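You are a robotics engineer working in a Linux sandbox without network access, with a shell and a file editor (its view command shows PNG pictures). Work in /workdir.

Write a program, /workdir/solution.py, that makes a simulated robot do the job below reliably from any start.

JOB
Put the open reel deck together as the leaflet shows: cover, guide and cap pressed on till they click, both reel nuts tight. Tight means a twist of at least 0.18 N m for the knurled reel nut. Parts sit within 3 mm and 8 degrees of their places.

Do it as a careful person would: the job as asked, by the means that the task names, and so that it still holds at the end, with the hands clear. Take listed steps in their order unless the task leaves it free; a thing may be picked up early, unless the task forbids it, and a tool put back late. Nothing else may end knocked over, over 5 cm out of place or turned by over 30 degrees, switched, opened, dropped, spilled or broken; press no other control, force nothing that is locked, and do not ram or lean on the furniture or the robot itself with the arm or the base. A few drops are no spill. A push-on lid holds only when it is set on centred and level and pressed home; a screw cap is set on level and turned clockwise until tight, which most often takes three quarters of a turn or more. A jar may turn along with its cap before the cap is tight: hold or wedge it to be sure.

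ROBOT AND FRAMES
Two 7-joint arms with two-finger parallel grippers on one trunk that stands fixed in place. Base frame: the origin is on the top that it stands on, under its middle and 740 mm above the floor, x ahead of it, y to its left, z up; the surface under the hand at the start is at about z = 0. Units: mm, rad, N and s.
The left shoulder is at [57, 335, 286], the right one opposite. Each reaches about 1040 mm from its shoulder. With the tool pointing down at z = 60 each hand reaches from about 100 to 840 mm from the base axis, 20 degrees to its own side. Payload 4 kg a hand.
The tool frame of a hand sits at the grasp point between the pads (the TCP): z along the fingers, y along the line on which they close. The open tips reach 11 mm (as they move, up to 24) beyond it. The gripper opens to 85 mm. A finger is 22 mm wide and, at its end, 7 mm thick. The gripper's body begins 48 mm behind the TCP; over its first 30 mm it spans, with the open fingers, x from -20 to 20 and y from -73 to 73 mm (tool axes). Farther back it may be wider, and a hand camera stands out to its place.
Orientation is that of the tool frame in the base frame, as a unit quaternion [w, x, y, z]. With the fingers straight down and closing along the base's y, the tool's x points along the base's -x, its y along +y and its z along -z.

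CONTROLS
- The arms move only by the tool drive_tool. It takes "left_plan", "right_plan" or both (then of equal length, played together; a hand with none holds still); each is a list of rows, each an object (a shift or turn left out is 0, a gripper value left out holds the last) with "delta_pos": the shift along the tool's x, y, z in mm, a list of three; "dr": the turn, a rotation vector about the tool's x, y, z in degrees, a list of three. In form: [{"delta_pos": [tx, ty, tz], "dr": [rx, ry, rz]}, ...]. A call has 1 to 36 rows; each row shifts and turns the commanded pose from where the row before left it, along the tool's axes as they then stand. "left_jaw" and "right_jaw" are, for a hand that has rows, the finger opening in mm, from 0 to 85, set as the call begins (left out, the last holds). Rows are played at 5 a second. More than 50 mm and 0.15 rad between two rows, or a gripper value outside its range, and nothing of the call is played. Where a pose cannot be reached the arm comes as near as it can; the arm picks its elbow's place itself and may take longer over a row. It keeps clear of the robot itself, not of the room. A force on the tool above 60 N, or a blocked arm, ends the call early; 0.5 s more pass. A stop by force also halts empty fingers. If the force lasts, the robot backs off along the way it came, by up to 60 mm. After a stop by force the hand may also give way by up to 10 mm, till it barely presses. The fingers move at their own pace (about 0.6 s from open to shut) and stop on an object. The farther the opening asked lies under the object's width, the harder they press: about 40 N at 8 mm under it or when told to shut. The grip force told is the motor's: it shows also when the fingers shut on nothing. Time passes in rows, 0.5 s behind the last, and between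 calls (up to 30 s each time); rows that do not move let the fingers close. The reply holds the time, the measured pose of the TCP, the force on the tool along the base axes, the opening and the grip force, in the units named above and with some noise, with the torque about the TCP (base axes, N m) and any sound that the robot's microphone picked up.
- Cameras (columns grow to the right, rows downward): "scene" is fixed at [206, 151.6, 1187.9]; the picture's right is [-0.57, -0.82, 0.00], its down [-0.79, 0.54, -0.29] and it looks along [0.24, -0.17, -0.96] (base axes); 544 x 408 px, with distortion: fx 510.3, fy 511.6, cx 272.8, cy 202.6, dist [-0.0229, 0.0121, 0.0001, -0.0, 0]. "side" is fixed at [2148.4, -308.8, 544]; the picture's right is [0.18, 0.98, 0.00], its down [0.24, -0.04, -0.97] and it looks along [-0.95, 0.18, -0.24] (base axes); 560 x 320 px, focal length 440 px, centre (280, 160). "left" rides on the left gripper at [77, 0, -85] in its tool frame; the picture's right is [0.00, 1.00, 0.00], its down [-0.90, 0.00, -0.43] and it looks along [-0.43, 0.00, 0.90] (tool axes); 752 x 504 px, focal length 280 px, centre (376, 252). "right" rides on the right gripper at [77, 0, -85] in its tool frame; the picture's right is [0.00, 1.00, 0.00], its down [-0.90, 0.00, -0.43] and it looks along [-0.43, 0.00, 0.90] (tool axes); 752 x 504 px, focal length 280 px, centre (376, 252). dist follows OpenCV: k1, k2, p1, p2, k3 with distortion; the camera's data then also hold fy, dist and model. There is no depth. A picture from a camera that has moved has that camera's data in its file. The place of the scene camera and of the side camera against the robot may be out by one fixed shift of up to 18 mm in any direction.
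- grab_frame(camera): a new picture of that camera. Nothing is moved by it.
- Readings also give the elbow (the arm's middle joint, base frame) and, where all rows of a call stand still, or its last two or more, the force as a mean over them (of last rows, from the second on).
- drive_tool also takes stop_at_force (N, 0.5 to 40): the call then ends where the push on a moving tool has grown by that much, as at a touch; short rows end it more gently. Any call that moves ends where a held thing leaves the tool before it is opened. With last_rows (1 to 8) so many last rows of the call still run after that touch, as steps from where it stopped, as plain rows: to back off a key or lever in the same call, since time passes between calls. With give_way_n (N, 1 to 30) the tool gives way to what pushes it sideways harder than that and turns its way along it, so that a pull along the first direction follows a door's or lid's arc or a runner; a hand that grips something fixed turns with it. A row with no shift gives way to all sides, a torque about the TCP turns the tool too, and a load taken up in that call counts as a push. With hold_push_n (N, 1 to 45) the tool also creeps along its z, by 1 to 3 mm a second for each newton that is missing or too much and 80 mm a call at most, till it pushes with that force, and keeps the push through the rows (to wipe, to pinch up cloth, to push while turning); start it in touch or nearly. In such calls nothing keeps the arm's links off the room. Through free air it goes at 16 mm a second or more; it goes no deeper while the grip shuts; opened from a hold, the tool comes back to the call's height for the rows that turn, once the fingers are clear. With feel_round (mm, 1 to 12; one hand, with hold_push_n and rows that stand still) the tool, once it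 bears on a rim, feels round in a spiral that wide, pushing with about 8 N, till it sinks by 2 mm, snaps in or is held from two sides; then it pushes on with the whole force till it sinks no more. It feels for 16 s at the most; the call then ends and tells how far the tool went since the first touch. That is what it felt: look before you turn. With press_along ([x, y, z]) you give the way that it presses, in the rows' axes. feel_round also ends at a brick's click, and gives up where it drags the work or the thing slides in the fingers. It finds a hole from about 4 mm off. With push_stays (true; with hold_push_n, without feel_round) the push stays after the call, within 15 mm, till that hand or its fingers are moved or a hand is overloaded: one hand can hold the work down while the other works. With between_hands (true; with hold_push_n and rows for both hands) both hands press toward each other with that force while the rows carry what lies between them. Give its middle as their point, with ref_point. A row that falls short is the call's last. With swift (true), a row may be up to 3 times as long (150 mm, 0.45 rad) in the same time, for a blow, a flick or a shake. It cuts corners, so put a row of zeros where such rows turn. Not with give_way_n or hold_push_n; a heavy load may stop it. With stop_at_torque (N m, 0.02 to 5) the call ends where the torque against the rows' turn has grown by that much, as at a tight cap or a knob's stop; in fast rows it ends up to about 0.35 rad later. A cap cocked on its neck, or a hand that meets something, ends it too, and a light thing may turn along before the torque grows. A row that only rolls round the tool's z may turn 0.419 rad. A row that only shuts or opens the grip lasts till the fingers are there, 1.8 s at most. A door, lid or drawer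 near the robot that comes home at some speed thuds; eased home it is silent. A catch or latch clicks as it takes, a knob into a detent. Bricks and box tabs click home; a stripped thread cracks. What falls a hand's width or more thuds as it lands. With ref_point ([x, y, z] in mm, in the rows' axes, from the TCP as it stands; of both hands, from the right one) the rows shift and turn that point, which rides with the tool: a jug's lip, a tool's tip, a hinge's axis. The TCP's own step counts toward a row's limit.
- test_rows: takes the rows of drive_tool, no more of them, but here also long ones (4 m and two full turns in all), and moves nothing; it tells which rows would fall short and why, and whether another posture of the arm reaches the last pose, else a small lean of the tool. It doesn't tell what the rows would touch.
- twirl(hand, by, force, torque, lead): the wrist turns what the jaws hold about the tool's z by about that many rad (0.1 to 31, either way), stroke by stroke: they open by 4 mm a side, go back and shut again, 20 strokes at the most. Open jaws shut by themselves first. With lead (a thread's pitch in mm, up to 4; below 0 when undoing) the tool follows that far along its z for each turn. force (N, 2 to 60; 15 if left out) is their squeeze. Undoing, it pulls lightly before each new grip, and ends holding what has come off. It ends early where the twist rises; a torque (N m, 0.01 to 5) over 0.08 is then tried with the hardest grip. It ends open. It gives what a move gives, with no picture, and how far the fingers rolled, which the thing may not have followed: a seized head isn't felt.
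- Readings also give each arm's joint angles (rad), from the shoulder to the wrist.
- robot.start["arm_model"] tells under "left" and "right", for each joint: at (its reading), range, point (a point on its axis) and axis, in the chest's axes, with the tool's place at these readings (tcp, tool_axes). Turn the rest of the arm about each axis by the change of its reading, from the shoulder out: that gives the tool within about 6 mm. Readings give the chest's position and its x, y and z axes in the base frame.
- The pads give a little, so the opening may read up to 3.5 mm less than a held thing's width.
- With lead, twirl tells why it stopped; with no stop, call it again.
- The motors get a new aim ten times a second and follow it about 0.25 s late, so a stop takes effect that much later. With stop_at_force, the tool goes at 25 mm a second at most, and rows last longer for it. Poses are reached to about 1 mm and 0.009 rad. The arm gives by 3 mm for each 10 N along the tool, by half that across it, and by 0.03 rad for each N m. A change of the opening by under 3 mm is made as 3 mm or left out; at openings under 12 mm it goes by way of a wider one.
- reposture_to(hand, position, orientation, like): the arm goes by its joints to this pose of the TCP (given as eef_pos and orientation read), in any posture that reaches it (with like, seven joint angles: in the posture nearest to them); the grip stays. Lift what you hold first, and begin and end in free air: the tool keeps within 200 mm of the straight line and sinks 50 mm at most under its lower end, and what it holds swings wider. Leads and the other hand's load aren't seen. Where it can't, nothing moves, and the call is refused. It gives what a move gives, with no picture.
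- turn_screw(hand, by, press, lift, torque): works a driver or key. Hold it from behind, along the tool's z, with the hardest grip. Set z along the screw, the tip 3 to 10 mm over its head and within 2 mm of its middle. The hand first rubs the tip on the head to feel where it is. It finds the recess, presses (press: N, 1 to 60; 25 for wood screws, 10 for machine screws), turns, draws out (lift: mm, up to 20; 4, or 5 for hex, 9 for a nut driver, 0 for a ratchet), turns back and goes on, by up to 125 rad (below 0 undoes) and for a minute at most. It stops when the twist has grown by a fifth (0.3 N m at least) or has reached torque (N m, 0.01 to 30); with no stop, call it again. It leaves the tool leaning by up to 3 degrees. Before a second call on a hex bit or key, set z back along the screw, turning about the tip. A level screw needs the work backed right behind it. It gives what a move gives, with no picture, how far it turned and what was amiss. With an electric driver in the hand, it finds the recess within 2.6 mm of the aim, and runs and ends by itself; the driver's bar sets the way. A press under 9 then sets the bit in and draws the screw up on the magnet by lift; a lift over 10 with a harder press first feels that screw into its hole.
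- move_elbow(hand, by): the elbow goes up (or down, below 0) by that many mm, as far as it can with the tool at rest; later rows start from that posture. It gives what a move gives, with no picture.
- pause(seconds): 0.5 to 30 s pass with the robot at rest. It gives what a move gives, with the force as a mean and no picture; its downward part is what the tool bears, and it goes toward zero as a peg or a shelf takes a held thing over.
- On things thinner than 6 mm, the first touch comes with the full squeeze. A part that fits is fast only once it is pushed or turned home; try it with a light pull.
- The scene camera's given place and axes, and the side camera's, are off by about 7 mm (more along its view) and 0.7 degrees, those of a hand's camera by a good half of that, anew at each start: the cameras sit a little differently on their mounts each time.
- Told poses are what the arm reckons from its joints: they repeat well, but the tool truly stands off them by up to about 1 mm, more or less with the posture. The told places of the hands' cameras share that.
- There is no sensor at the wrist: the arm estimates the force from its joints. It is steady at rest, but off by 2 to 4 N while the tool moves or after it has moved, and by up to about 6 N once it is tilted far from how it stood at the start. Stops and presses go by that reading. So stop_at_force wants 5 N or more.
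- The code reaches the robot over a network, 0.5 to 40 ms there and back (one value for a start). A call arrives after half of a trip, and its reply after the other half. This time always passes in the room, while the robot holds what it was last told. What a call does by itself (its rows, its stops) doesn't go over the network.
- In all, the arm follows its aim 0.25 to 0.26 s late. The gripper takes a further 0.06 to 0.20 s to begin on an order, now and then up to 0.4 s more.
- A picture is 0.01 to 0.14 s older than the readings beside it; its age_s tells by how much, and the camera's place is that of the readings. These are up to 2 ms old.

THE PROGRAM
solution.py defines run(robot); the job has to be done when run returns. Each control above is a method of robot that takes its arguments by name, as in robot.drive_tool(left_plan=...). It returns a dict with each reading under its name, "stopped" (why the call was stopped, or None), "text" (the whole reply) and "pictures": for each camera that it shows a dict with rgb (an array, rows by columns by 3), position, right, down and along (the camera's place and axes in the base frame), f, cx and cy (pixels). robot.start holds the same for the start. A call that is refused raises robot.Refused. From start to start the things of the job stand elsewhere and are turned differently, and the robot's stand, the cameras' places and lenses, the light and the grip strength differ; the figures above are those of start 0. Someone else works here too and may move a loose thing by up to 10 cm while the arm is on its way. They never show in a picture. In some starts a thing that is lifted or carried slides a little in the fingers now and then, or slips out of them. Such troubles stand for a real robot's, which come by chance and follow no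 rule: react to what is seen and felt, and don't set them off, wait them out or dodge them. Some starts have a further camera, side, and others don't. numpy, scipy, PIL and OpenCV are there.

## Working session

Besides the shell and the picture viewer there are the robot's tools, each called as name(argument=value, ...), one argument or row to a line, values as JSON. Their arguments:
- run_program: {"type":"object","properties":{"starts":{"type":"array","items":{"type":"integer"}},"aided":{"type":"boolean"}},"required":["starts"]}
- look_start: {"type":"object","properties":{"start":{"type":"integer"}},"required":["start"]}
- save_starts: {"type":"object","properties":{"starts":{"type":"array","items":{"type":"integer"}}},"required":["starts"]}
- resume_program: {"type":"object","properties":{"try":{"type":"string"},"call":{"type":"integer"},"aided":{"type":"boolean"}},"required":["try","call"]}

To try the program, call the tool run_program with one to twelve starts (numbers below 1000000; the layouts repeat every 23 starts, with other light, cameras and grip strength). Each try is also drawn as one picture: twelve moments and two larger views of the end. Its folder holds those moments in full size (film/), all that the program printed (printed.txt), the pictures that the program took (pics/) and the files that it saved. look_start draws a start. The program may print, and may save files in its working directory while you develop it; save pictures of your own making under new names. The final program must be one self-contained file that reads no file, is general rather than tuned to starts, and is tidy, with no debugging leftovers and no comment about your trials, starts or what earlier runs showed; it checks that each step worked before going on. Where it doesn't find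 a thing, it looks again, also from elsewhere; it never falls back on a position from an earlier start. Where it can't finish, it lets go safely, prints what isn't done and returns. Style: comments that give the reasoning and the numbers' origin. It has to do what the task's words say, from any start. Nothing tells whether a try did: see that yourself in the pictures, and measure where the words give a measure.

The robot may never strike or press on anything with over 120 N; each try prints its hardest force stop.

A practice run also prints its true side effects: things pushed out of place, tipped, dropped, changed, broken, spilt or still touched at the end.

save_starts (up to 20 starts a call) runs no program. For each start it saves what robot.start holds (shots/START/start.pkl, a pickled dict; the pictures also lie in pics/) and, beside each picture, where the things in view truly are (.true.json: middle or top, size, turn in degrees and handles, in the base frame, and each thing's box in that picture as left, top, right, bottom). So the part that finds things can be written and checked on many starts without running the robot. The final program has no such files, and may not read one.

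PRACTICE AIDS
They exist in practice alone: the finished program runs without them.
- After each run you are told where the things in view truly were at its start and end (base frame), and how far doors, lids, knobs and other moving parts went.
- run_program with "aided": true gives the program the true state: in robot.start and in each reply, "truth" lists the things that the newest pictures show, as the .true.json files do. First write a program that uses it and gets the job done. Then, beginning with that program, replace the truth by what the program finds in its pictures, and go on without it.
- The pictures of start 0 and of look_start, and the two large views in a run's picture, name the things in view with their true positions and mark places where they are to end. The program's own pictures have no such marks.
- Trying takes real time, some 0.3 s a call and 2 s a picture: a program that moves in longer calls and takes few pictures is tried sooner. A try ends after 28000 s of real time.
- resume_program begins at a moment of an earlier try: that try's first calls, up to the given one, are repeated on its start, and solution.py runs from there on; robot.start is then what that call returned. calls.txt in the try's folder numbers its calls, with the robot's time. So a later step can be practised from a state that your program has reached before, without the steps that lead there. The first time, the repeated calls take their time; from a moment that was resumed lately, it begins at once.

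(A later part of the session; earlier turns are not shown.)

```bash
cd /workdir; cat src/00_head.py src/30_vision.py
```

```text
"""Put the open reel deck together as its leaflet shows: head cover; pinch roller and tape guide;
roller cap; platters; reels; reel nuts.

The hand cameras find the deck, and with it their own mounts, and then the parts. Each part is
measured from close by just before it is taken, measured again in the fingers, felt onto its post,
pressed till it snaps or screwed till it is tight, and looked at in its seat. A part that has been
moved or has slipped is searched for, and one that can't be fitted in the grip at hand is set down
on the deck's plate and taken anew.

Units are mm, rad and N, and degrees where it says so.
"""


# ---------------------------------------------------------------------------
# Vision. Things are found by laying wire models of them on the pictures' edges,
# which light and colour cast hardly change.
# ---------------------------------------------------------------------------

class Wire:
    """Samples along a thing's edges. A row holds a point, the edge's direction there, the
    normals of the two faces that meet in it, and its weight when both faces are in view: low
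    for a crease between like colours. On the outline it weighs 1."""

    def __init__(self, *pieces):
        self.rows = np.vstack(pieces).astype(np.float32)
        self.points, self.along = self.rows[:, 0:3], self.rows[:, 3:6]

    def thinned(self, count):
        return Wire(self.rows[::max(1, len(self.rows) // count)])

    def weights(self, eye):
        """How much each sample counts from eye, which is given in the thing's own frame."""
        first, second = (eye @ n.T > (self.points * n).sum(1)
                         for n in (self.rows[:, 6:9], self.rows[:, 9:12]))
        return (first ^ second) + self.rows[:, 12] * (first & second)


def wire_rows(points, along, first, second, weight):
    return np.hstack([np.broadcast_to(a, (len(points), np.shape(a)[-1]))
                      for a in (points, along, first, second, [weight])])


def line(a, b, first=Z, second=Z, weight=1.0, step=4.0):
    a, b = np.array(a, float), np.array(b, float)
    n = max(2, round(norm(b - a) / step))
    return wire_rows(a + (np.arange(n)[:, None] + 0.5) / n * (b - a), unit(b - a), first, second, weight)


def ring(radius, z, first=90, second=90, weight=1.0, at=(0, 0), arc=(0, 360), step=3.0):
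    """A circle round the z axis; the faces' normals are given as degrees above the level."""
    n = max(6, round(radius * (arc[1] - arc[0]) * DEG / step))
    a = (arc[0] + (np.arange(n) + 0.5) / n * (arc[1] - arc[0])) * DEG
    out = np.column_stack([np.cos(a), np.sin(a), 0 * a])
    faces = [np.cos(e * DEG) * out + np.sin(e * DEG) * Z for e in (first, second)]
    return wire_rows(radius * out + (*at, z), np.cross(Z, out), *faces, weight)


def flanks(radius, z0, z1):
    """A cylinder's side as 24 upright lines, of which only the two on the outline count."""
    def out(degrees):
        return np.array([np.cos(degrees * DEG), np.sin(degrees * DEG), 0])
    return np.vstack([line(radius * out(a) + z0 * Z, radius * out(a) + z1 * Z,
                           out(a - 7.5), out(a + 7.5), 0) for a in range(0, 360, 15)])


def rectangle(x0, x1, y0, y1, z=0.0, step=4.0, face=None, weight=1.0):
    """A flat mark; or, with face, the edges between that face and the four sides."""
    corners = [(x0, y0, z), (x1, y0, z), (x1, y1, z), (x0, y1, z)]
    return np.vstack([line(corners[i], corners[(i + 1) % 4], Z if face is None else face,
                           Z if face is None else side, weight, step)
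                      for i, side in enumerate((-Y, X, Y, -X))])


def block(x0, x1, y0, y1, z0, z1, step=4.0, weight=0.0):
    """All twelve edges of a box."""
    uprights = [line((x, y, z0), (x, y, z1), sx * X, sy * Y, weight, step)
                for x, sx in ((x0, -1), (x1, 1)) for y, sy in ((y0, -1), (y1, 1))]
    return np.vstack([rectangle(x0, x1, y0, y1, z1, step, Z, weight),
                      rectangle(x0, x1, y0, y1, z0, step, -Z, weight), *uprights])


class View:
    """One picture, with its camera and what is worked out from it."""

    COARSE = 4      # the map of what hides what has a quarter of the picture's resolution

    def __init__(self, picture, lens=None, own=()):
        self.K = np.array([[picture['f'], 0, picture['cx']],
                           [0, picture.get('fy', picture['f']), picture['cy']], [0, 0, 1]])
        self.rgb = np.ascontiguousarray(picture['rgb'])
        if 'dist' in picture:
            self.rgb = cv2.undistort(self.rgb, self.K, np.asarray(picture['dist'], float))
        self.told = frame(picture['position'], picture['along'], picture['right'])
        self.lens, self.own = lens or Lens(), own
        self.fields, self.hidden_from = {}, None
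        self.shade([])

    @property
    def T(self):
        return self.told @ self.lens.mount

    def shade(self, solids):
        """Note for each pixel the depth from which these solids, or the own hand, hide things."""
        rows, columns = (np.arange(0, n + self.COARSE, self.COARSE) for n in self.rgb.shape[:2])
        pixels = grid(rows, columns, [1])[:, [1, 0, 2]]
        rays = pixels @ inv(self.K).T @ self.T[:3, :3].T
        depth = np.full(len(rays), 1e4)
        for solid in [*solids, *(s.moved(self.told @ inv(CAMERA_IN_TOOL)) for s in self.own)]:
            depth = np.minimum(depth, solid.entry(self.T[:3, 3], rays) + 3)
        depth = depth.reshape(len(rows), len(columns)).astype(np.float32)
        depth[[0, -2, -1]] = depth[:, [0, -2, -1]] = 0
        self.hidden_from = cv2.erode(depth, np.ones((3, 3)))

    def gradients(self):
        """Colour gradients along x and y as shares of the brightness around, and their noise."""
        image = cv2.GaussianBlur(self.rgb.astype(np.float32), (0, 0), 0.7)
        level = cv2.GaussianBlur(image.mean(2), (0, 0), 6)[..., None] + 30
        gx, gy = (cv2.Scharr(image, -1, dx, 1 - dx) / (32 * level) for dx in (1, 0))
        return gx, gy, max(0.008, 2.5 * np.median(np.hypot(gx, gy)[::5, ::5].max(2)))

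    def field(self, blur):
        """Thin edges as doubled-angle directions, spread over blur pixels; 1 on an edge."""
        if blur not in self.fields:
            gx, gy, noise = self.gradients()
            edges = cv2.Canny(*(np.int16(g * 1e4) for g in (gx, gy)), noise * 1e4, noise * 1.5e4,
                              L2gradient=True) > 0
            along = np.dstack([(gy * gy - gx * gx).sum(2), -2 * (gx * gy).sum(2)])
            along *= (edges / (norm(along, axis=2) + 3 * noise ** 2))[..., None]
            spread = cv2.GaussianBlur(along, (0, 0), blur) * blur * 2.5
            self.fields[blur] = (spread / np.maximum(1, norm(spread, axis=2))[..., None]).astype(np.float16)
        return self.fields[blur].astype(np.float32)

    def colours(self):
        """How well each pixel fits each class of colour, from 0 to 1. Colours are taken against
        the deck's plate; the bounds lie midway between what the parts, boards and table show."""
        if 'colours' not in self.fields:
            image = cv2.GaussianBlur(self.rgb.astype(np.float32), (0, 0), 1) * self.lens.gains.astype(np.float32)
            red, green, blue = np.log(image + 0.05).transpose(2, 0, 1)
            light, ruddy, golden = image.mean(2), red - green, green - blue

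            def above(value, bound, width):
                return np.clip((value - bound) / width + 0.5, 0, 1)
            grey = above(0.3, ruddy, 0.15) * above(ruddy, -0.12, 0.1) * above(0.35, golden, 0.25)
            classes = dict(teal=above(-0.05, ruddy, 0.1), dark=grey * above(0.52, light, 0.25),
                           steel=grey * above(light, 0.36, 0.15), red=above(ruddy, 0.6, 0.3),
                           brass=above(golden, 0.36, 0.2) * above(0.5, ruddy, 0.2))
            self.fields['colours'] = {name: np.uint8(255 * fit) for name, fit in classes.items()}
        return self.fields['colours']

    def project(self, T, points):
        """Pixels and depths of points that are given in the frames T."""
        M = (self.K @ (inv(self.T) @ T)[..., :3, :]).astype(np.float32 if T.ndim > 2 else float)
        seen = points @ np.swapaxes(M[..., :3], -1, -2) + M[..., None, :, 3]
        return seen[..., :2] / np.maximum(seen[..., 2:], 1), seen[..., 2]

    @staticmethod
    def sample(image, pixels):
        flat = np.clip(pixels, -9, 9999).reshape(-1, pixels.shape[-2], 2).astype(np.float32)
        return cv2.remap(image, flat, None, cv2.INTER_LINEAR).reshape(pixels.shape[:-1] + image.shape[2:])

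    def shows(self, pixels, depth):
        return (depth > 20) & (depth < self.sample(self.hidden_from, pixels / self.COARSE))

    def outline(self, wire, T):
        """The wire's samples as pixels, their directions in the picture, and their weights."""
        pixels, depth = self.project(T, wire.points)
        along = unit(self.project(T, wire.points + wire.along)[0] - pixels)
        return pixels, along, wire.weights(self.eye(T)) * self.shows(pixels, depth)

    def eye(self, T):
        """The camera's place in the frames T."""
        return ((self.T[:3, 3] - T[..., :3, 3])[..., None] * T[..., :3, :3]).sum(-2).astype(np.float32)

    def pair_up(self, wire, T, reach, gradients):
        """For each sample in view, the picture's edge within reach pixels across it."""
        pixels, along, weight = self.outline(wire, T)
        keep = weight > 0
        if not keep.any():
            return np.zeros((0, 3)), np.zeros((0, 2)), np.zeros((0, 2)), np.zeros(0)
        pixels, along, weight = pixels[keep], along[keep], weight[keep]
        across = along[:, ::-1] * (1, -1)
        offsets = np.arange(-reach - 0.5, reach + 0.6, 0.5)
        probes = pixels[:, None] + offsets[:, None] * across[:, None]
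        gx, gy = (self.sample(g, probes) for g in gradients[:2])
        rise, slant = (norm(gx * d[:, :1, None] + gy * d[:, 1:, None], axis=2) for d in (across, along))
        before, here, after = rise[:, :-2], rise[:, 1:-1], rise[:, 2:]
        is_edge = (here >= before) & (here > after) & (here > 1.5 * gradients[2]) & (here > 1.7 * slant[:, 1:-1])
        merit = is_edge * np.sqrt(here) * np.exp(-(offsets[1:-1] / reach) ** 2)
        best = np.arange(len(merit)), merit.argmax(1)
        fraction = 0.5 * (before - after)[best] / np.minimum((before - 2 * here + after)[best], -1e-9)
        found = pixels + (offsets[1:-1][best[1]] + 0.5 * np.clip(fraction, -1, 1))[:, None] * across
        return wire.points[keep], found, across, weight * np.where(is_edge[best], 1, -1)


class Lens:
    """What is learnt about one camera: how it sits on its mount, and its colour cast."""

    def __init__(self):
        self.mount, self.gains = np.eye(4), np.full(3, 1 / 150)


def match(wire, poses, views, blur):
    """For each pose, the share of the wire's visible samples that lie on like-directed edges.
    Hits count only as far as they run in several directions, or any straight edge would pass for
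    a disc seen edge on. A quarter of a view's worth of misses is added, so that a glimpse doesn't
    score high."""
    def all_round(weight, doubled):
        total = weight.sum(1).clip(0)
        return np.sqrt((total ** 2 - (np.einsum('ps,psk->pk', weight, doubled) ** 2).sum(1)).clip(0))
    hits, seen = np.zeros((2, len(poses)))
    for view in views:
        field = view.field(blur)
        for i in range(0, len(poses), 1000):
            pixels, along, weight = view.outline(wire, poses[i:i + 1000])
            x, y = along[..., 0], along[..., 1]
            doubled = np.stack([x * x - y * y, 2 * x * y], -1)
            agreement = np.einsum('psk,psk->ps', view.sample(field, pixels), doubled)
            hits[i:i + 1000] += all_round(weight * agreement, doubled)
            seen[i:i + 1000] += all_round(weight, doubled)
    return hits / (seen + 0.25 * wire.weights(np.array([200, 0, 400], np.float32)).sum())


def tint(patches, poses, views):
    """For each pose, the share of the visible samples of patches (colour: Wire) that have their colour."""
    hits, seen = np.zeros((2, len(poses)))
    for view, (colour, patch), i in itertools.product(views, patches.items(), range(0, len(poses), 4000)):
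        pixels, depth = view.project(poses[i:i + 4000], patch.points)
        weight = patch.weights(view.eye(poses[i:i + 4000])) * view.shows(pixels, depth)
        hits[i:i + 4000] += (weight * view.sample(view.colours()[colour], pixels)).sum(1) / 255
        seen[i:i + 4000] += weight.sum(1)
    return hits / (seen + 0.5)


def climb(score, starts, spread, rounds=6, tries=60):
    """Improve each start by random steps (six spreads: mm and rad) that shrink round by round."""
    random, best = np.random.default_rng(0), np.array(starts)
    for k in range(rounds):
        steps = random.normal(size=(len(best), tries, 6)) * spread * 0.7 ** k
        steps[:, 0] = 0
        poses = nudge(best[:, None], steps)
        scores = score(poses.reshape(-1, 4, 4)).reshape(len(best), tries)
        best = poses[np.arange(len(best)), scores.argmax(1)]
    order = np.argsort(-scores.max(1))
    return best[order], scores.max(1)[order]


def refine(wire, T, views, spread, reaches=(4, 2.5, 1.5), lens=None, as_seen=None):
    """Fit the pose to a fraction of a pixel, T with that spread being the belief beforehand;
    with lens, fit that camera's mount as well (the task gives it about 4 mm and 0.4 degrees);
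    as_seen may tell, view by view, where to look for the edges at first.
    Returns the pose and the share of the visible samples that end within a pixel of an edge."""
    spread = np.r_[spread, [4, 4, 8, 0.01, 0.01, 0.01] if lens else []] + 1e-6
    x, mount = np.zeros(len(spread)), lens.mount if lens else None
    gradients = [view.gradients() for view in views]

    def misfit(x):
        if lens:
            lens.mount = mount @ nudge(np.eye(4), x[6:])
        now = nudge(T, x[:6])
        return np.concatenate([((view.project(now, points)[0] - found) * across).sum(1)
                               for view, (points, found, across, _) in zip(views, pairs)])

    for reach in reaches:
        guesses, as_seen = as_seen or [nudge(T, x[:6])] * len(views), None
        pairs = [v.pair_up(wire, guess, min(reach, 5), g) for v, guess, g in zip(views, guesses, gradients)]
        weight = np.concatenate([p[3] for p in pairs])
        for _ in range(3):
            error = misfit(x)
            J = np.column_stack([(misfit(x + d) - error) / 1e-3 for d in np.diag(spread) * 1e-3])
            trust = np.maximum(weight, 0) / (1 + (3 * error / reach) ** 2) ** 2
            x = x - spread * np.linalg.solve(J.T * trust @ J + np.eye(len(x)), J.T * trust @ error + x / spread)
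        error = misfit(x)
    return nudge(T, x[:6]), np.maximum(weight, 0) @ (np.abs(error) < 1) / (np.abs(weight).sum() + 3)
```

```bash
cd /workdir; cat src/40_models.py src/50_world.py src/70_survey.py
```

```text
# ---------------------------------------------------------------------------
# The things of the job, as measured on them (mm). The deck's frame has x to the right, y to
# the back and its origin in the middle of the top plate; a part's origin is its centre.
# ---------------------------------------------------------------------------

PLATE = 68.0            # height of the deck's top plate over the table
BOARD = 9.0             # thickness of the two boards
SUPPLY, TAKE_UP, GUIDE_POST, ROLLER_POST, HEADS = (-80, 50), (80, 50), (-85, -56), (78, -64), (0, -53)

DECK_MARKS = [ring(31, 0.9, at=SUPPLY, step=5), ring(31, 0.9, at=TAKE_UP, step=5),              # grey discs
              rectangle(-133.5, -82.5, -112.5, -87.5, 0.9), rectangle(-136, -80, -115, -85, 0.9),   # meter
              block(-31.6, 31.6, -66.5, -39.4, 0.9, 6.9)]                                       # head plate
DECK_FINE = Wire(*DECK_MARKS)
DECK_WIRE = Wire(*(marks[::2] for marks in DECK_MARKS), rectangle(-54, 54, -116, -100.3, 3, 8),
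                 *(line((x, -122, 2), (x, 125, 2), step=10) for x in (-165, -152, 152, 165)),
                 *(line((-152, y, 0), (152, y, 0), step=14) for y in (-122, 125)))
DECK_BODY = [box(-165, 165, -126, 129, -PLATE, 0), box(-165, -152, -126, 129, 0, 4),
             box(152, 165, -126, 129, 0, 4)]
DECK_FITTINGS = [box(-58, 58, -120, -96, 0, 12),                # the keys, with room to spare
                 box(-32, 32, -67, -39, 0, 15), rod(67, -50, 3.5, 0, 15)]           # heads, capstan
POSTS = {SUPPLY: rod(*SUPPLY, 4.5, 0, 38), TAKE_UP: rod(*TAKE_UP, 4.5, 0, 38),
         GUIDE_POST: rod(*GUIDE_POST, 4, 0, 14), ROLLER_POST: rod(*ROLLER_POST, 4.5, 0, 22.5)}

# A board's frame lies on the table; its reel sits on a post toward its +y end.
BOARD_WIRE = Wire(block(-95, 95, -155, 155, 0, BOARD, step=10))
BOARD_BODY = box(-95, 95, -155, 155, 0, BOARD)
BOARD_POSTS = [rod(0, 75, 13, 0, 44), rod(0, 75, 4.5, 0, 54),
               *(rod(x, y, 4, 0, 18) for x, y in ((-45.5, -38), (45.5, -38), (-45.5, -114), (59, -114)))]
REEL_STAND = (0, 75, 50)

# The leaflet leans back on its stand; the arms have to pass over its top edge.
LEAFLET_CORNERS = [(-210, -95, 2), (210, -95, 2), (210, 58, 264), (-210, 58, 264)]
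LEAFLET_WIRE = Wire(*(line(LEAFLET_CORNERS[i - 1], LEAFLET_CORNERS[i], Z, -Y, step=20) for i in range(4)))
LEAFLET_BODY = [link(-93, 0, 62, 264, 212, 6), box(-212, 212, -95, 100, 0, 8)]

# The camera pole between the arms, with the lever of its clamp.
POLE = [rod(0, 0, 60, 0, 1200), box(-100, 115, -35, 35, 0, 145)]


def reel_wire():
    """The upper flange with its three windows; spokes point to 90, 210 and 330 degrees."""
    rows = [ring(63.5, 6, 90, 0, step=7), ring(63.5, -6, 0, 0, step=7), ring(4.5, 6)]
    window = np.vstack([ring(54.5, 6, arc=(-11, 71), step=6), ring(20.5, 6, arc=(-2, 62)),
                        *(line(*(place(turn(Z, a * DEG), r, side * half, 6) for r, half in ((19, 9.5), (51, 17))))
                          for a, side in ((-30, 1), (90, -1)))])
    for k in range(3):
        R = turn(Z, k * 120 * DEG)[:3, :3]
        rows.append(np.column_stack([window[:, :12].reshape(-1, 3).dot(R.T).reshape(-1, 12), window[:, 12]]))
    return Wire(*rows)


REEL_WIRE = reel_wire()


class Kind:
    """A sort of part: its body, its edges, its patches of colour and the score that these usually
    reach on it; the most pitch (degrees) of a grip in which it can be fitted, and the turns about
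    its axis in which it may end."""

    def __init__(self, body, wire, patches, usual, width=None, either_way_up=False, most_pitch=45,
                 turns=range(0, 360, 15)):
        self.body, self.wire, self.patches, self.usual = body, wire, patches, usual
        self.either_way_up, self.most_pitch, self.turns = either_way_up, most_pitch, turns
        self.width, self.height = width or 2 * body.half[1], 2 * body.half[2]
        self.least_width = self.width - 5       # the pads give by up to 3.5 mm
        self.balls = as_balls(body.skin(max(5, body.half[0] / 5)))

    def opening(self, width, tight):
        """The opening at which the fingers pass a part of that width; a reel's window leaves little room."""
        return min(85, width + (7 if tight or self is REEL else 16))


def turned(radius, half, *details, crease=0.5):
    """The wire of a cylinder, with further details."""
    return Wire(ring(radius, half, 90, 0, crease), ring(radius, -half, -90, 0, crease),
                flanks(radius, -half, half), *details)


def on_faces(radius, half, step=3.0):
    return np.vstack([ring(radius, half, step=step), ring(radius, -half, -90, -90, step=step)])


def on_side(radius, z):
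    return ring(radius, z, 0, 0, step=8)


COVER = Kind(box(-35.5, 35.5, -17.5, 17.5, -12, 12),
             Wire(block(-35.2, 35.2, -17.3, 17.3, -12, 12, weight=0.5),
                  rectangle(-28, 28, -1.6, 1.6, 12, weight=0.5),                            # the stripe on top
                  *(line((-32, y, -12), (32, y, -12), -Z, -Z, 0.5) for y in (-14.3, 14.3))),  # the walls, from below
             dict(teal=Wire(*(line(a - 30 * X, a + 30 * X, n, n, step=15) for n in (Z, -Z, Y, -Y)
                              for a in (n * (0, 17.5, 12) + np.cross(n, X) * s * (0, 10, 6) for s in (1, -1))))),
             0.6, most_pitch=15, turns=(0, 180))
ROLLER = Kind(rod(0, 0, 13, -7, 7), turned(12.9, 6.6, on_faces(4.4, 6.8), on_faces(6.7, 7), crease=0.2),
              dict(dark=Wire(on_faces(10, 7, 8), on_side(13, 0))), 0.72, either_way_up=True)
GUIDE = Kind(rod(0, 0, 12, -9, 9),
             Wire(ring(11.9, 8.8, 90, 0, 0.6), ring(11.9, -8.7, -90, 0, 0.6), ring(11.8, 5, 0, 0, 0.5),
                  ring(11.8, -5, 0, 0, 0.5), flanks(10, -4, 4)),
             dict(brass=Wire(on_faces(8, 9, 8), on_side(10, 0))), 0.52)
CAP = Kind(rod(0, 0, 9.5, -6.5, 6.5),
           Wire(ring(9.3, 4.9, 65, 0, step=1.5), ring(9.3, -6.3, -90, -90, step=2), ring(9.3, -6.3, 0, 0, 0.7),
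                flanks(9.5, -6, 4.5), ring(3.8, -6.3, -90, -90, step=2)),
           dict(steel=Wire(ring(5, 6, step=5), ring(7, -6.5, -90, -90, step=7))), 0.48)
PLATTER = Kind(rod(0, 0, 26, -7, 7), turned(25.8, 6.7, on_faces(4.6, 7, 2)),
               dict(dark=Wire(on_faces(12, 7, 12), on_faces(22, 7, 14))), 0.68, either_way_up=True)
NUT = Kind(rod(0, 0, 14, -8.5, 8.5),
           Wire(ring(12.3, 8.1, 90, 0, 0.7), ring(13.8, -8.3, -90, 0, 0.6), ring(12.6, -4, 0, 0), flanks(12.7, -4, 8),
                on_faces(3.3, 8, 1.5)),
           dict(steel=Wire(ring(8, 8.5, step=5)), dark=Wire(ring(9, -8.5, -90, -90, step=6), on_side(13.5, -6.3))),
           0.66, width=25, most_pitch=0)
REEL = Kind(rod(0, 0, 63.5, -6, 6), REEL_WIRE, dict(red=Wire(on_faces(59, 6, 15), on_faces(13, 6, 10))),
            0.68, width=10, either_way_up=True, most_pitch=30, turns=(0, 120, 240))


class Seat:
    """A part's place on the deck: on which post, its underside how high, and whether it clicks.
    Less than entered above that, it is on the post rather than on its tip: a push fit begins to
    bear 1 to 3 mm up, and a nut 6 mm up, where the thread begins."""

    def __init__(self, kind, at, level, post_top, entered=8.0, clicks=False):
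        self.T, self.rise = pose((*at, level + kind.height / 2)), post_top - level
        self.at, self.entered, self.clicks = at, entered, clicks


# The leaflet's steps by their numbers; within a step the order is free.
STEPS = [(2, 'head cover', COVER, Seat(COVER, HEADS, 0, 15, 5, clicks=True)),
         (3, 'pinch roller', ROLLER, Seat(ROLLER, ROLLER_POST, 1.5, 22.5)),
         (3, 'tape guide', GUIDE, Seat(GUIDE, GUIDE_POST, 1.5, 14, 6, clicks=True)),
         (4, 'roller cap', CAP, Seat(CAP, ROLLER_POST, 16, 22.5, 3.5, clicks=True)),
         (5, 'supply platter', PLATTER, Seat(PLATTER, SUPPLY, 2, 38)),
         (5, 'take-up platter', PLATTER, Seat(PLATTER, TAKE_UP, 2, 38)),
         (6, 'silver reel', REEL, Seat(REEL, SUPPLY, 16, 38)),
         (6, 'red reel', REEL, Seat(REEL, TAKE_UP, 16, 38)),
         (7, 'supply nut', NUT, Seat(NUT, SUPPLY, 28, 38)),
         (7, 'take-up nut', NUT, Seat(NUT, TAKE_UP, 28, 38))]


# ---------------------------------------------------------------------------
# What is known about the table.
# ---------------------------------------------------------------------------

class Part:
    """One part: where it is (None while that isn't known) and whether it is on the deck yet."""

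    def __init__(self, step, name, kind, seat):
        self.step, self.name, self.kind, self.seat = step, name, kind, seat
        self.T, self.last_seen, self.fitted = None, None, False
        self.hints = []             # other poses at which the survey may have seen it
        self.seen_by = None         # the arm that has measured T from close by
        self.shunned = []           # poses of the hand from which a grip has failed
        self.cornered = False       # whether no grip with the usual room was found

    def solid(self):
        return self.kind.body.moved(self.T)

    def is_near_seat(self, deck, height):
        """Whether it is on its post, at most that high over its seat. The post centres it, and keeps
        a small round part upright; beside the post, it would be 12 mm off or more."""
        off = inv(deck @ self.seat.T) @ self.T
        if self.kind in (COVER, REEL):
            is_straight = min(gap(turn(Z, degrees * DEG), off)[1] for degrees in self.kind.turns) < 6 * DEG
        else:
            is_straight = off[2, 2] > np.cos(15 * DEG)
        return is_straight and norm(off[:2, 3]) < 5 and off[2, 3] < height

    def lose(self, T):
        """It is no longer where it was known to be, at T."""
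        self.T, self.last_seen, self.seen_by = None, T[:3, 3], None


class World:
    """Poses of everything found so far, and the solids that follow from them."""

    def __init__(self):
        self.deck, self.leaflet, self.boards, self.arms = None, None, [], []
        self.parts = [Part(*step) for step in STEPS]

    def known(self, without=()):
        return [part for part in self.parts if part.T is not None and part not in without]

    def arms_near(self, point):
        return sorted(self.arms, key=lambda arm: norm(arm.chain.shoulder - point))

    def blinds(self, without=()):
        """What may hide a part from a camera."""
        solids = [rod(*arm.chain.shoulder[:2], 48, 0, 340) for arm in self.arms]
        if self.deck is not None:
            solids += [s.moved(self.deck) for s in DECK_BODY]
        if self.leaflet is not None:
            solids.append(LEAFLET_BODY[0].moved(self.leaflet))
        return solids + [part.solid() for part in self.known(without)]

    def shaded(self, views, *without):
        """The views, told what hides what; the parts that are looked for hide nothing."""
        for view in views:
            view.shade(self.blinds(without))
        return views

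    def fixtures(self):
        """The deck and the boards with all that stands out from them."""
        deck = [] if self.deck is None else [s.moved(self.deck) for s in (*DECK_BODY, *DECK_FITTINGS, *POSTS.values())]
        return deck + [s.moved(board) for board in self.boards for s in (BOARD_BODY, *BOARD_POSTS)]

    def obstacles(self, arm, without=(), links=False):
        """What that arm's hand, or its links, must keep clear of."""
        # Until the leaflet, the tallest thing on the table, is found, it may be anywhere.
        solids = [box(-3000, 3000, -3000, 3000, -500, 265 if self.leaflet is None else 0), *POLE]
        for other in self.arms:
            if other is not arm:
                solids += other.as_solids()
            if other is not arm or not links:
                solids.append(rod(*other.chain.shoulder[:2], 52, 0, 350))
        if self.leaflet is not None:
            solids += [s.moved(self.leaflet) for s in LEAFLET_BODY]
        return solids + self.fixtures() + [part.solid() for part in self.known(without)]


# ---------------------------------------------------------------------------
# Finding the deck, the leaflet and the boards.
# ---------------------------------------------------------------------------

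LEVEL = np.array([1, 1, 0, 0, 0, 0.008])    # spread of a thing that only shifts and turns on a level
MOVED = 112                                 # someone may move a thing by up to 10 cm


def level_poses(T, xs, ys, degrees):
    """A grid of shifts and turns in the frame T."""
    g = grid(xs, ys, degrees)
    return T @ pose(g * (1, 1, 0)) @ turn(Z, g[:, 2] * DEG)


def search(wire, poses, views, step):
    """The best of poses, which lie about step mm apart, improved; and its score."""
    scores = match(wire.thinned(60), poses, views, 3)
    best, score = climb(lambda T: match(wire, T, views, 1.5), poses[np.argsort(-scores)[:25]], LEVEL * step / 2)
    return best[0], score[0]


def find_deck(robot, world):
    """Roughly from the scene camera, or else from a hand; the deck's wire scores about 0.65
    on the deck and up to 0.45 elsewhere."""
    poses = level_poses(pose(PLATE * Z), np.arange(200, 850, 12), np.arange(-450, 450, 12), np.arange(0, 360, 6))
    world.deck, score = search(DECK_WIRE, poses, [View(robot.grab_frame(camera='scene')['pictures']['scene'])], 12)
    for arm in world.arms:
        if score > 0.5:
            return
        world.deck = None
        view = arm.look_at(np.array([480, 0.2 * arm.chain.shoulder[1], PLATE]), 450)
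        arm.retire()
        world.deck, score = search(DECK_WIRE, poses, [view], 12)
    if score < 0.4:
        raise Trouble('the deck was not found')


def calibrate(deck, views, lens):
    """Fit the deck and the camera's mount together. Till then each picture shows the deck
    somewhere else, by up to 15 mm, so its edges are first looked for view by view."""
    as_seen = []
    for view in views:
        view.shade([])
        near = deck @ pose(grid(*[np.arange(-20, 21, 4)] * 3))
        starts = near[np.argsort(-match(DECK_WIRE, near, [view], 3))[:8]]
        best, _ = climb(lambda T: match(DECK_WIRE, T, [view], 1.5), starts, np.array([2, 2, 2, 0.005, 0.005, 0.01]))
        as_seen.append(best[0])
    return refine(DECK_FINE, deck, views, (8, 8, 0.1, 0.002, 0.002, 0.03), (40, 5, 3, 2, 1.5), lens, as_seen)


def white_balance(deck, views, lens):
    """Take the deck's plate, most of which is bare, as this camera's white."""
    plate = grid(np.arange(-140, 141, 8), np.arange(-80, 116, 8), [0.0])
    colours = []
    for view in views:
        pixels, depth = view.project(deck, plate)
        colours.append(view.sample(view.rgb, pixels)[view.shows(pixels, depth)])
    lens.gains = 1 / np.median(np.vstack(colours), 0)


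def survey_deck(arm, world):
    """Look at the deck from several sides and with several rolls of the hand: that gives both
    its pose, as this arm reckons, and how the camera sits on its mount."""
    views = [arm.look_at(place(world.deck, 0, 0, 0), 400)]
    near = np.arange(-48, 49, 6)
    world.deck, _ = search(DECK_WIRE, level_poses(world.deck, near, near, np.arange(-4, 5, 2)), views, 6)
    if world.leaflet is None:
        front = [views[0]]
        for x in (-80, 80):
            front.append(arm.look_at(place(world.deck, x, 200, 40), 420, front, slant=30))
        poses = level_poses(world.deck @ pose(-PLATE * Z), np.arange(-160, 161, 10), np.arange(220, 481, 10),
                            np.arange(-36, 37, 3))
        world.leaflet, _ = search(LEAFLET_WIRE, poses, front, 10)
    for _ in range(4):
        views.append(arm.look_at(place(world.deck, 0, -10, 0), 240, views, slant=42, fresh_roll=True))
    arm.deck, share = calibrate(world.deck, views, arm.lens)
    if share < 0.6:     # nine in ten of the samples find their edge when the fit is right
        raise Trouble(f'the {arm.hand} camera does not make out the deck')
    white_balance(arm.deck, views, arm.lens)
    world.deck = arm.deck


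def follow_deck(arm):
    """Look for the deck anew; if it has been moved, so has all that is on it. Returns whether it has."""
    world, views = arm.world, []
    for _ in range(2):
        views.append(arm.look_at(arm.deck[:3, 3], 330, views, slant=20))
    near = np.arange(-MOVED, MOVED, 7)
    T, _ = search(DECK_WIRE, level_poses(arm.deck, near, near, np.arange(-30, 31, 3)), views, 7)
    T, share = refine(DECK_WIRE, T, views, 2 * LEVEL)
    if share < 0.4 or np.less(gap(T, arm.deck), (2, DEG)).all():
        return False
    shift = T @ inv(arm.deck)
    for part in world.known():
        if part.T[2, 3] > PLATE:
            part.T = shift @ part.T
    for knower in (world, *world.arms):
        knower.deck = shift @ knower.deck
    return True


def survey_side(arm, world, side):
    """Four pictures that cover the table on one side of the deck (side is -1 or 1)."""
    return [arm.look_at(place(world.deck, side * x, y, -PLATE), 300)
            for x, y in ((265, -105), (430, -105), (430, 105), (265, 105))]


def find_board(world, side, views):
    """The board on that side. Its wire is the same both ways round; its reel stands toward the back."""
    poses = level_poses(world.deck @ pose(-PLATE * Z), side * np.arange(250, 430, 6), np.arange(-150, 151, 6),
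                        np.arange(-24, 25, 2))
    board, _ = search(BOARD_WIRE, poses, world.shaded(views), 6)
    return refine(BOARD_WIRE, board, views, 3 * LEVEL)[0]
```

```bash
cd /workdir; cat src/72_finding.py
```

```text
# ---------------------------------------------------------------------------
# Finding the parts.
# ---------------------------------------------------------------------------

HINT, LIKELY, SURE = 0.42, 0.62, 0.8    # steps of likeness: worth a closer look, taken for it, beyond doubt
STANDING, OVERTURNED, FALLEN = range(3)  # ways a part may lie: upright, in any level stance, or anyhow and on anything


def ground(world, spots):
    """For places on the table: the height of what lies there, and, beside a board, the vector
    from the board's edge to the place."""
    height, beside = np.zeros(len(spots)), np.full((len(spots), 3), 1e3)
    for T, body, top in [(board, BOARD_BODY, BOARD) for board in world.boards] + [(world.deck, DECK_BODY[0], PLATE)]:
        local = move(inv(T @ body.T), spots) * (1, 1, 0)
        out = (local - local.clip(-body.half, body.half)) @ T[:3, :3].T
        height[norm(out, axis=1) < 0.01] = top
        if body is BOARD_BODY:
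            beside = np.where(norm(out, axis=1, keepdims=True) < norm(beside, axis=1, keepdims=True), out, beside)
    return height, beside


def stances(kind, every):
    """The orientations in which a part can rest on a level: upright, or with every, all of them."""
    def turned_round(R, span, step):
        return turn(Z, np.arange(0, span, step) * DEG) @ R
    flat, side, head = np.eye(4), turn(X, np.pi / 2), turn(X, np.pi)
    if kind is REEL:
        return turned_round(flat, 120, 8)
    if kind is COVER:
        ways = [turned_round(flat, 180, 9)]
        others = [turned_round(head, 180, 9), turned_round(side, 360, 9), turned_round(turn(Y, np.pi / 2), 360, 15)]
    else:
        ways = [flat[None]]
        others = [turned_round(side, 180, 18)] if kind.either_way_up else [head[None], turned_round(side, 360, 18)]
    return np.concatenate(ways + others * every)


def resting(kind, R, spots, height, beside):
    """A part's poses at spots in the stance R: level, and tipped off a board's edge onto the table."""
    points = move(R, kind.balls[:, :3])
    half, spots = -points[:, 2].min(), spots * (1, 1, 0)
    near = (height == 0) & (norm(beside, axis=1) < norm(points[:, :2], axis=1).max() + 4)
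    away, out = norm(beside[near], axis=1), unit(beside[near])
    reach, tilt = (out @ points.T).max(1), 0
    for _ in range(4):      # its underside lies on the edge, and its far rim on the table
        overhang = ((away - half * np.sin(tilt)) / np.cos(tilt)).clip(0, reach)
        tilt = np.arcsin(np.minimum(BOARD / (reach + overhang), 0.75))
    z = BOARD - overhang * np.sin(tilt) + half * np.cos(tilt)
    tipped = pose(spots[near] + z[:, None] * Z) @ turn(np.cross(Z, out), tilt)
    return np.concatenate([pose(spots + (height + half)[:, None] * Z), tipped]) @ R


def supports(world, part, spots):
    """The places where the part may have come down: spots on the ground, and once more those that
    lie over another part, on top of that. Each with its height and its vector from a board's edge."""
    height, beside = ground(world, spots)
    layers = [(spots, height, beside)]
    for other in world.known([part]):
        on = other.solid().distance(spots[:, 0], spots[:, 1], other.T[2, 3]) < 0
        layers.append((spots[on], 0 * height[on] + other.solid().high[2], beside[on]))
    return map(np.concatenate, zip(*layers))


def guesses(world, part, spots, views, ways):
    """The poses in which the part may rest level at spots, or sit on its post or stand."""
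    kind = part.kind
    spots, height, beside = supports(world, part, spots) if ways == FALLEN else (spots, *ground(world, spots))
    poses = [world.deck @ pose(h * Z) @ part.seat.T for h in np.arange(0, part.seat.rise + 2, 2)]
    poses += [board @ pose(REEL_STAND) for board in world.boards if kind is REEL]
    poses = [T @ stances(kind, False) for T in poses if norm(spots[:, :2] - T[:2, 3], axis=1).min() < 10]
    if kind is not REEL:    # most places have the wrong colour for it, however it lies
        keep = tint(kind.patches, pose(spots * (1, 1, 0) + (height + kind.height / 2)[:, None] * Z), views) > 0.12
        spots, height, beside = spots[keep], height[keep], beside[keep]
    return np.concatenate(poses + [resting(kind, R, spots, height, beside) for R in stances(kind, ways > STANDING)])


def tumbles(world, part, spots, views):
    """Poses in which the part may lean on something near spots after a fall, its lowest point on
    some support. They are too many to try all: random ones are scored on blurred edges, and the
    best improved."""
    kind, random = part.kind, np.random.default_rng(0)
    size, centre = norm(kind.body.half[1:]) if kind.body.is_round else norm(kind.body.half), spots.mean(0)
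    radius = norm(spots - centre, axis=1).max()
    feet, height, _ = supports(world, part, disc(centre, radius + size, 1.5))
    feet[:, 2] = height
    props = np.zeros(len(feet), bool)
    for solid in world.fixtures() + [other.solid() for other in world.known([part])]:
        props |= (solid.high[2] > height + 3) & (solid.distance(*feet.T) < 2 * size)
    if not props.any():
        return np.zeros((0, 4, 4))
    R = pose(R=Rotation.random(4000, random_state=0).as_matrix())
    R = R[R[:, 2, 2] > 0.2] if kind is REEL else R
    points = move(R, kind.balls[:, :3])
    R[:, :3, 3] = -points[np.arange(len(R)), points[..., 2].argmin(1)]
    poses = pose(random.choice(feet[props], 150000)) @ random.choice(R, 150000)
    poses = poses[norm((poses[:, :3, 3] - centre)[:, :2], axis=1) < radius]
    colour = colour_fit(part, poses, views)
    keep = np.argsort(-colour)[:40000]
    wire = kind.wire.thinned(50)
    scores = match(wire, poses[keep], views, 4) * colour[keep]
    return climb(lambda T: match(wire, T, views, 2.2) * colour_fit(part, T, views),
                 poses[keep[np.argsort(-scores)[:150]]], np.repeat([2.5, 3 / size], 3), 5, 40)[0]


def colour_fit(part, poses, views):
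    """Wrong colours take up to 60 % off a score. The silver reel mirrors its surroundings, so it
    only has to be not red."""
    share = tint(part.kind.patches, poses, views)
    return 0.4 + 0.6 * (1 - share if part.name == 'silver reel' else share)


def likeness(part, poses, views):
    """How well the pictures show the part at each pose; about 1 where it is."""
    return match(part.kind.wire, poses, views, 1.2) * colour_fit(part, poses, views) / part.kind.usual


def improved(part, starts, views, spread=(1.2, 1.2, 0.4, 0.04, 0.04, 0.05)):
    """The starts moved to where the likeness is greatest, and that likeness, the best first."""
    turning = min(1, 25 / part.kind.body.half[0])   # a big part's rim goes a long way for a small turn
    return climb(lambda T: likeness(part, T, views), starts, spread * np.repeat([1, turning], 3), 5, 40)


def sightings(world, part, spots, views, ways, count=1):
    """The count likeliest poses of the part at spots, with their likeness, the best first.
    Leaning ones are tried only if no level one is beyond doubt."""
    found = likeliest(world, part, guesses(world, part, spots, world.shaded(views, part), ways), views, count)
    if ways == FALLEN and not any(score > SURE for _, score in found):
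        found += likeliest(world, part, tumbles(world, part, spots, views), views, count)
    best = []
    for T, score in sorted(found, key=lambda found: -found[1]):
        if all(norm(T[:3, 3] - other[:3, 3]) > part.kind.body.half[1] for other, _ in best):
            best.append((T, score))
    return best[:count]


def likeliest(world, part, poses, views, count):
    """Enough of the best of poses for count sightings, improved and with their likeness."""
    for solid in world.blinds([part]):      # not inside another thing, such as the leaflet with its drawings
        poses = poses[solid.distance(*poses[:, :3, 3].T) > 3]
    if not len(poses):
        return []
    colour = colour_fit(part, poses, views)
    keep = np.argsort(-colour)[:max(200, (colour > 0.55).sum())]
    scores = match(part.kind.wire.thinned(70), poses[keep], views, 2.2) * colour[keep]
    return list(zip(*improved(part, distinct(poses[keep], scores, 3 * count + 6), views)))


def distinct(poses, scores, count):
    """The best poses that differ from each other by 7 mm or by 40 degrees of their axis."""
    poses, best = poses[np.argsort(-scores)[:3000]], []
    while len(poses) and len(best) < count:
        best.append(poses[0])
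        apart = norm(poses[:, :3, 3] - best[-1][:3, 3], axis=1) > 7
        poses = poses[apart | (poses[:, :3, 2] @ best[-1][:3, 2] < np.cos(40 * DEG))]
    return best


def disc(centre, radius, step):
    spots = grid(*[np.arange(-(radius // step), radius // step + 1) * step] * 2, [0])
    return centre * (1, 1, 0) + spots[norm(spots, axis=1) <= radius]


def settled(kind, T, views):
    """T fitted finely. Tilts are measured to about 2 degrees, and a part on a board's edge leans
    by 9 or more: so less than 6 is taken as none."""
    T, _ = refine(kind.wire, T, views, (1.5, 1.5, 0.7, 0.05, 0.05, 0.05), (2.5, 1.5))
    up = unit(T[2, :3] * (np.abs(T[2, :3]) > 0.1))
    T = nudge(T, np.r_[0, 0, 0, np.cross(T[:3, :3] @ up, Z)])
    return refine(kind.wire, T, views, (1, 1, 0.5, 0, 0, 0.02), (1.5,))[0]


def open_end(kind, T, views):
    """Cover, guide and cap are open at one end only. Below 0 if the pictures show that at the lower
    end of T, above 0 if at the upper, and 0 if they show no end. A hole is at most 0.4 times as
    bright as the face round it, the middle of a closed end at least 0.7 times; the cover's closed
    end is known by its stripe, which is less teal than the rest by 0.4 or more."""
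    if kind is COVER:
        middle, face = (grid(np.arange(-24, 25, 2.0), ys, [0]) for ys in ([0], [-7, 7]))
    else:
        middle, face = disc(np.zeros(3), 3.5, 0.7), ring(6.5, 0, step=1.5)[:, :3]
    votes = 0
    for view, end in itertools.product(views, (-1, 1)):
        centre = end * kind.height / 2 * Z
        pixels, depth = view.project(T, centre + np.vstack([middle, face]))
        if end * unit(view.eye(T) - centre)[2] < 0.38 or view.shows(pixels, depth).mean() < 0.85:
            continue
        if kind is COVER:
            inner, outer = np.split(view.sample(view.colours()['teal'], pixels) / 255, [len(middle)])
            votes += end * (0.6 - 3 * (outer.mean() - inner.mean()))
        else:
            inner, outer = np.split(view.sample(view.rgb, pixels).mean(1) + 1, [len(middle)])
            votes += end * np.log(0.56 * np.percentile(outer, 15) / np.percentile(inner, 15))
    return votes


def inspect(arm, part, T, expected=False):
    """Measure the part, which should be near T, from close by: from two sides, or up to four while
    there is doubt. Returns whether it is there; just where it is expected, a hint of it will do."""
    world, kind, views, origin = arm.world, part.kind, [], T[:3, 3]
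    one_ended = kind in (COVER, GUIDE, CAP)
    for count in range(1, 5):
        doubted_end = T[:3, 2] if count > 2 and one_ended else None
        views.append(arm.look_at(T[:3, 3], 230 if kind is REEL else 175, views, slant=30, along=doubted_end))
        if count == 1:
            continue
        found, score = (sightings(world, part, disc(T[:3, 3], 14, 2), views, FALLEN) + [(None, 0)])[0]
        if score < HINT:
            if count == 2 and T is part.T:      # it was known to be here, so it gets a third look
                continue
            return False
        T = settled(kind, found, views)
        end = open_end(kind, T, views) if one_ended else -1
        if score > SURE and abs(end) > 0.3:
            break
    if score < LIKELY and not (expected and norm(T[:3, 3] - origin) < 2):
        return False
    upside_down = end > 0 or (T[2, 2] < -0.1 and (kind.either_way_up or end == 0))
    part.T, part.seen_by, part.hints = T @ turn(X, np.pi * upside_down), arm, []
    take_stock(world, part, views)
    return True


def take_stock(world, centre, views):
    """Measure the neighbours of the part centre anew: the fingers will pass within millimetres of
    them, each arm reckons a little differently, and someone may have moved one."""
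    for i, board in enumerate(world.boards):
        T, share = refine(BOARD_WIRE, board, world.shaded(views), 1.5 * LEVEL, (3, 1.5))
        if share > 0.5:
            world.boards[i] = T
    for part in world.known([centre]):
        if not part.fitted and norm(part.T[:3, 3] - centre.T[:3, 3]) < 160:
            (T,), (score,) = improved(part, [part.T], world.shaded(views, part))
            if score > LIKELY:
                part.T = settled(part.kind, T, views)
            elif score < HINT:
                for T, score in sightings(world, part, disc(part.T[:3, 3], MOVED, 3), views, STANDING):
                    if score > SURE:
                        part.T, part.seen_by = T, None


def look_round(world, part, centre, slant):
    """The poses within 135 mm of centre that are worth a closer look for the part."""
    arm, views = world.arms_near(centre)[0], []
    target = centre * (1, 1, 0) + ground(world, centre[None])[0] * Z
    try:
        for _ in range(2):
            views.append(arm.look_at(target, 270, views, slant=slant))
    except Trouble:     # not every place can be looked at
        return []
    return [T for T, score in sightings(world, part, disc(centre, 135, 3), views, FALLEN, 3) if score > HINT]


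def clues(world, part):
    """Yields poses at which a lost part may be: round where it was last seen, where else the survey
    had a hint of it, and then all over the desk, which runs along the deck, outward from that
    place; that twice, the second time from other places and at a lower angle."""
    start = world.deck[:3, 3] if part.last_seen is None else part.last_seen
    for slant, xs, ys in ((20, np.arange(-630, 631, 180), [-150, 30, 210]),
                          (42, np.arange(-540, 541, 180), [-200, -50, 120, 300])):
        yield from look_round(world, part, start, slant)
        while part.hints:
            yield part.hints.pop(0)
        for centre in sorted(move(world.deck, grid(xs, ys, [-PLATE])), key=lambda centre: norm(centre - start)):
            yield from look_round(world, part, centre, slant)


def track_down(world, part):
    for T in clues(world, part):
        with contextlib.suppress(Trouble):
            if inspect(world.arms_near(T[:3, 3])[0], part, T):
                return
    raise GiveUp(f'the {part.name} is nowhere to be seen')


def survey(robot, world):
    """Find the deck, the leaflet, the boards and, roughly, the parts; those that stay hidden are
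    searched for when their turn comes."""
    for arm in world.arms:
        arm.retire()
    find_deck(robot, world)
    sides = []
    for arm in world.arms:
        survey_deck(arm, world)
        side = np.sign(arm.chain.shoulder[1] * world.deck[1, 0])
        views = survey_side(arm, world, side)
        world.boards.append(find_board(world, side, views))
        sides.append((move(world.deck, grid(side * np.arange(170, 545, 4), np.arange(-245, 230, 4), [-PLATE])), views))
    # The plainest come first: their places are then ruled out for the others.
    for kind in (REEL, PLATTER, COVER, ROLLER, NUT, GUIDE, CAP):
        for part in (part for part in world.parts if part.kind is kind):
            ways = OVERTURNED if kind is GUIDE else STANDING    # the others look much the same on their heads
            found = [found for spots, views in sides for found in sightings(world, part, spots, views, ways, 3)]
            found.sort(key=lambda found: -found[1])
            part.hints = [T for T, score in found if score > 0.3]     # a half hidden part scores that low
            if found and found[0][1] > HINT:
                part.T = part.hints.pop(0)
    for kind in (PLATTER, NUT):     # of two alike, the one farther left goes to the supply spindle
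        supply, take_up = (part for part in world.parts if part.kind is kind)
        if take_up.T is not None and (supply.T - take_up.T)[:3, 3] @ world.deck[:3, 0] > 0:
            supply.T, take_up.T = take_up.T, supply.T
```

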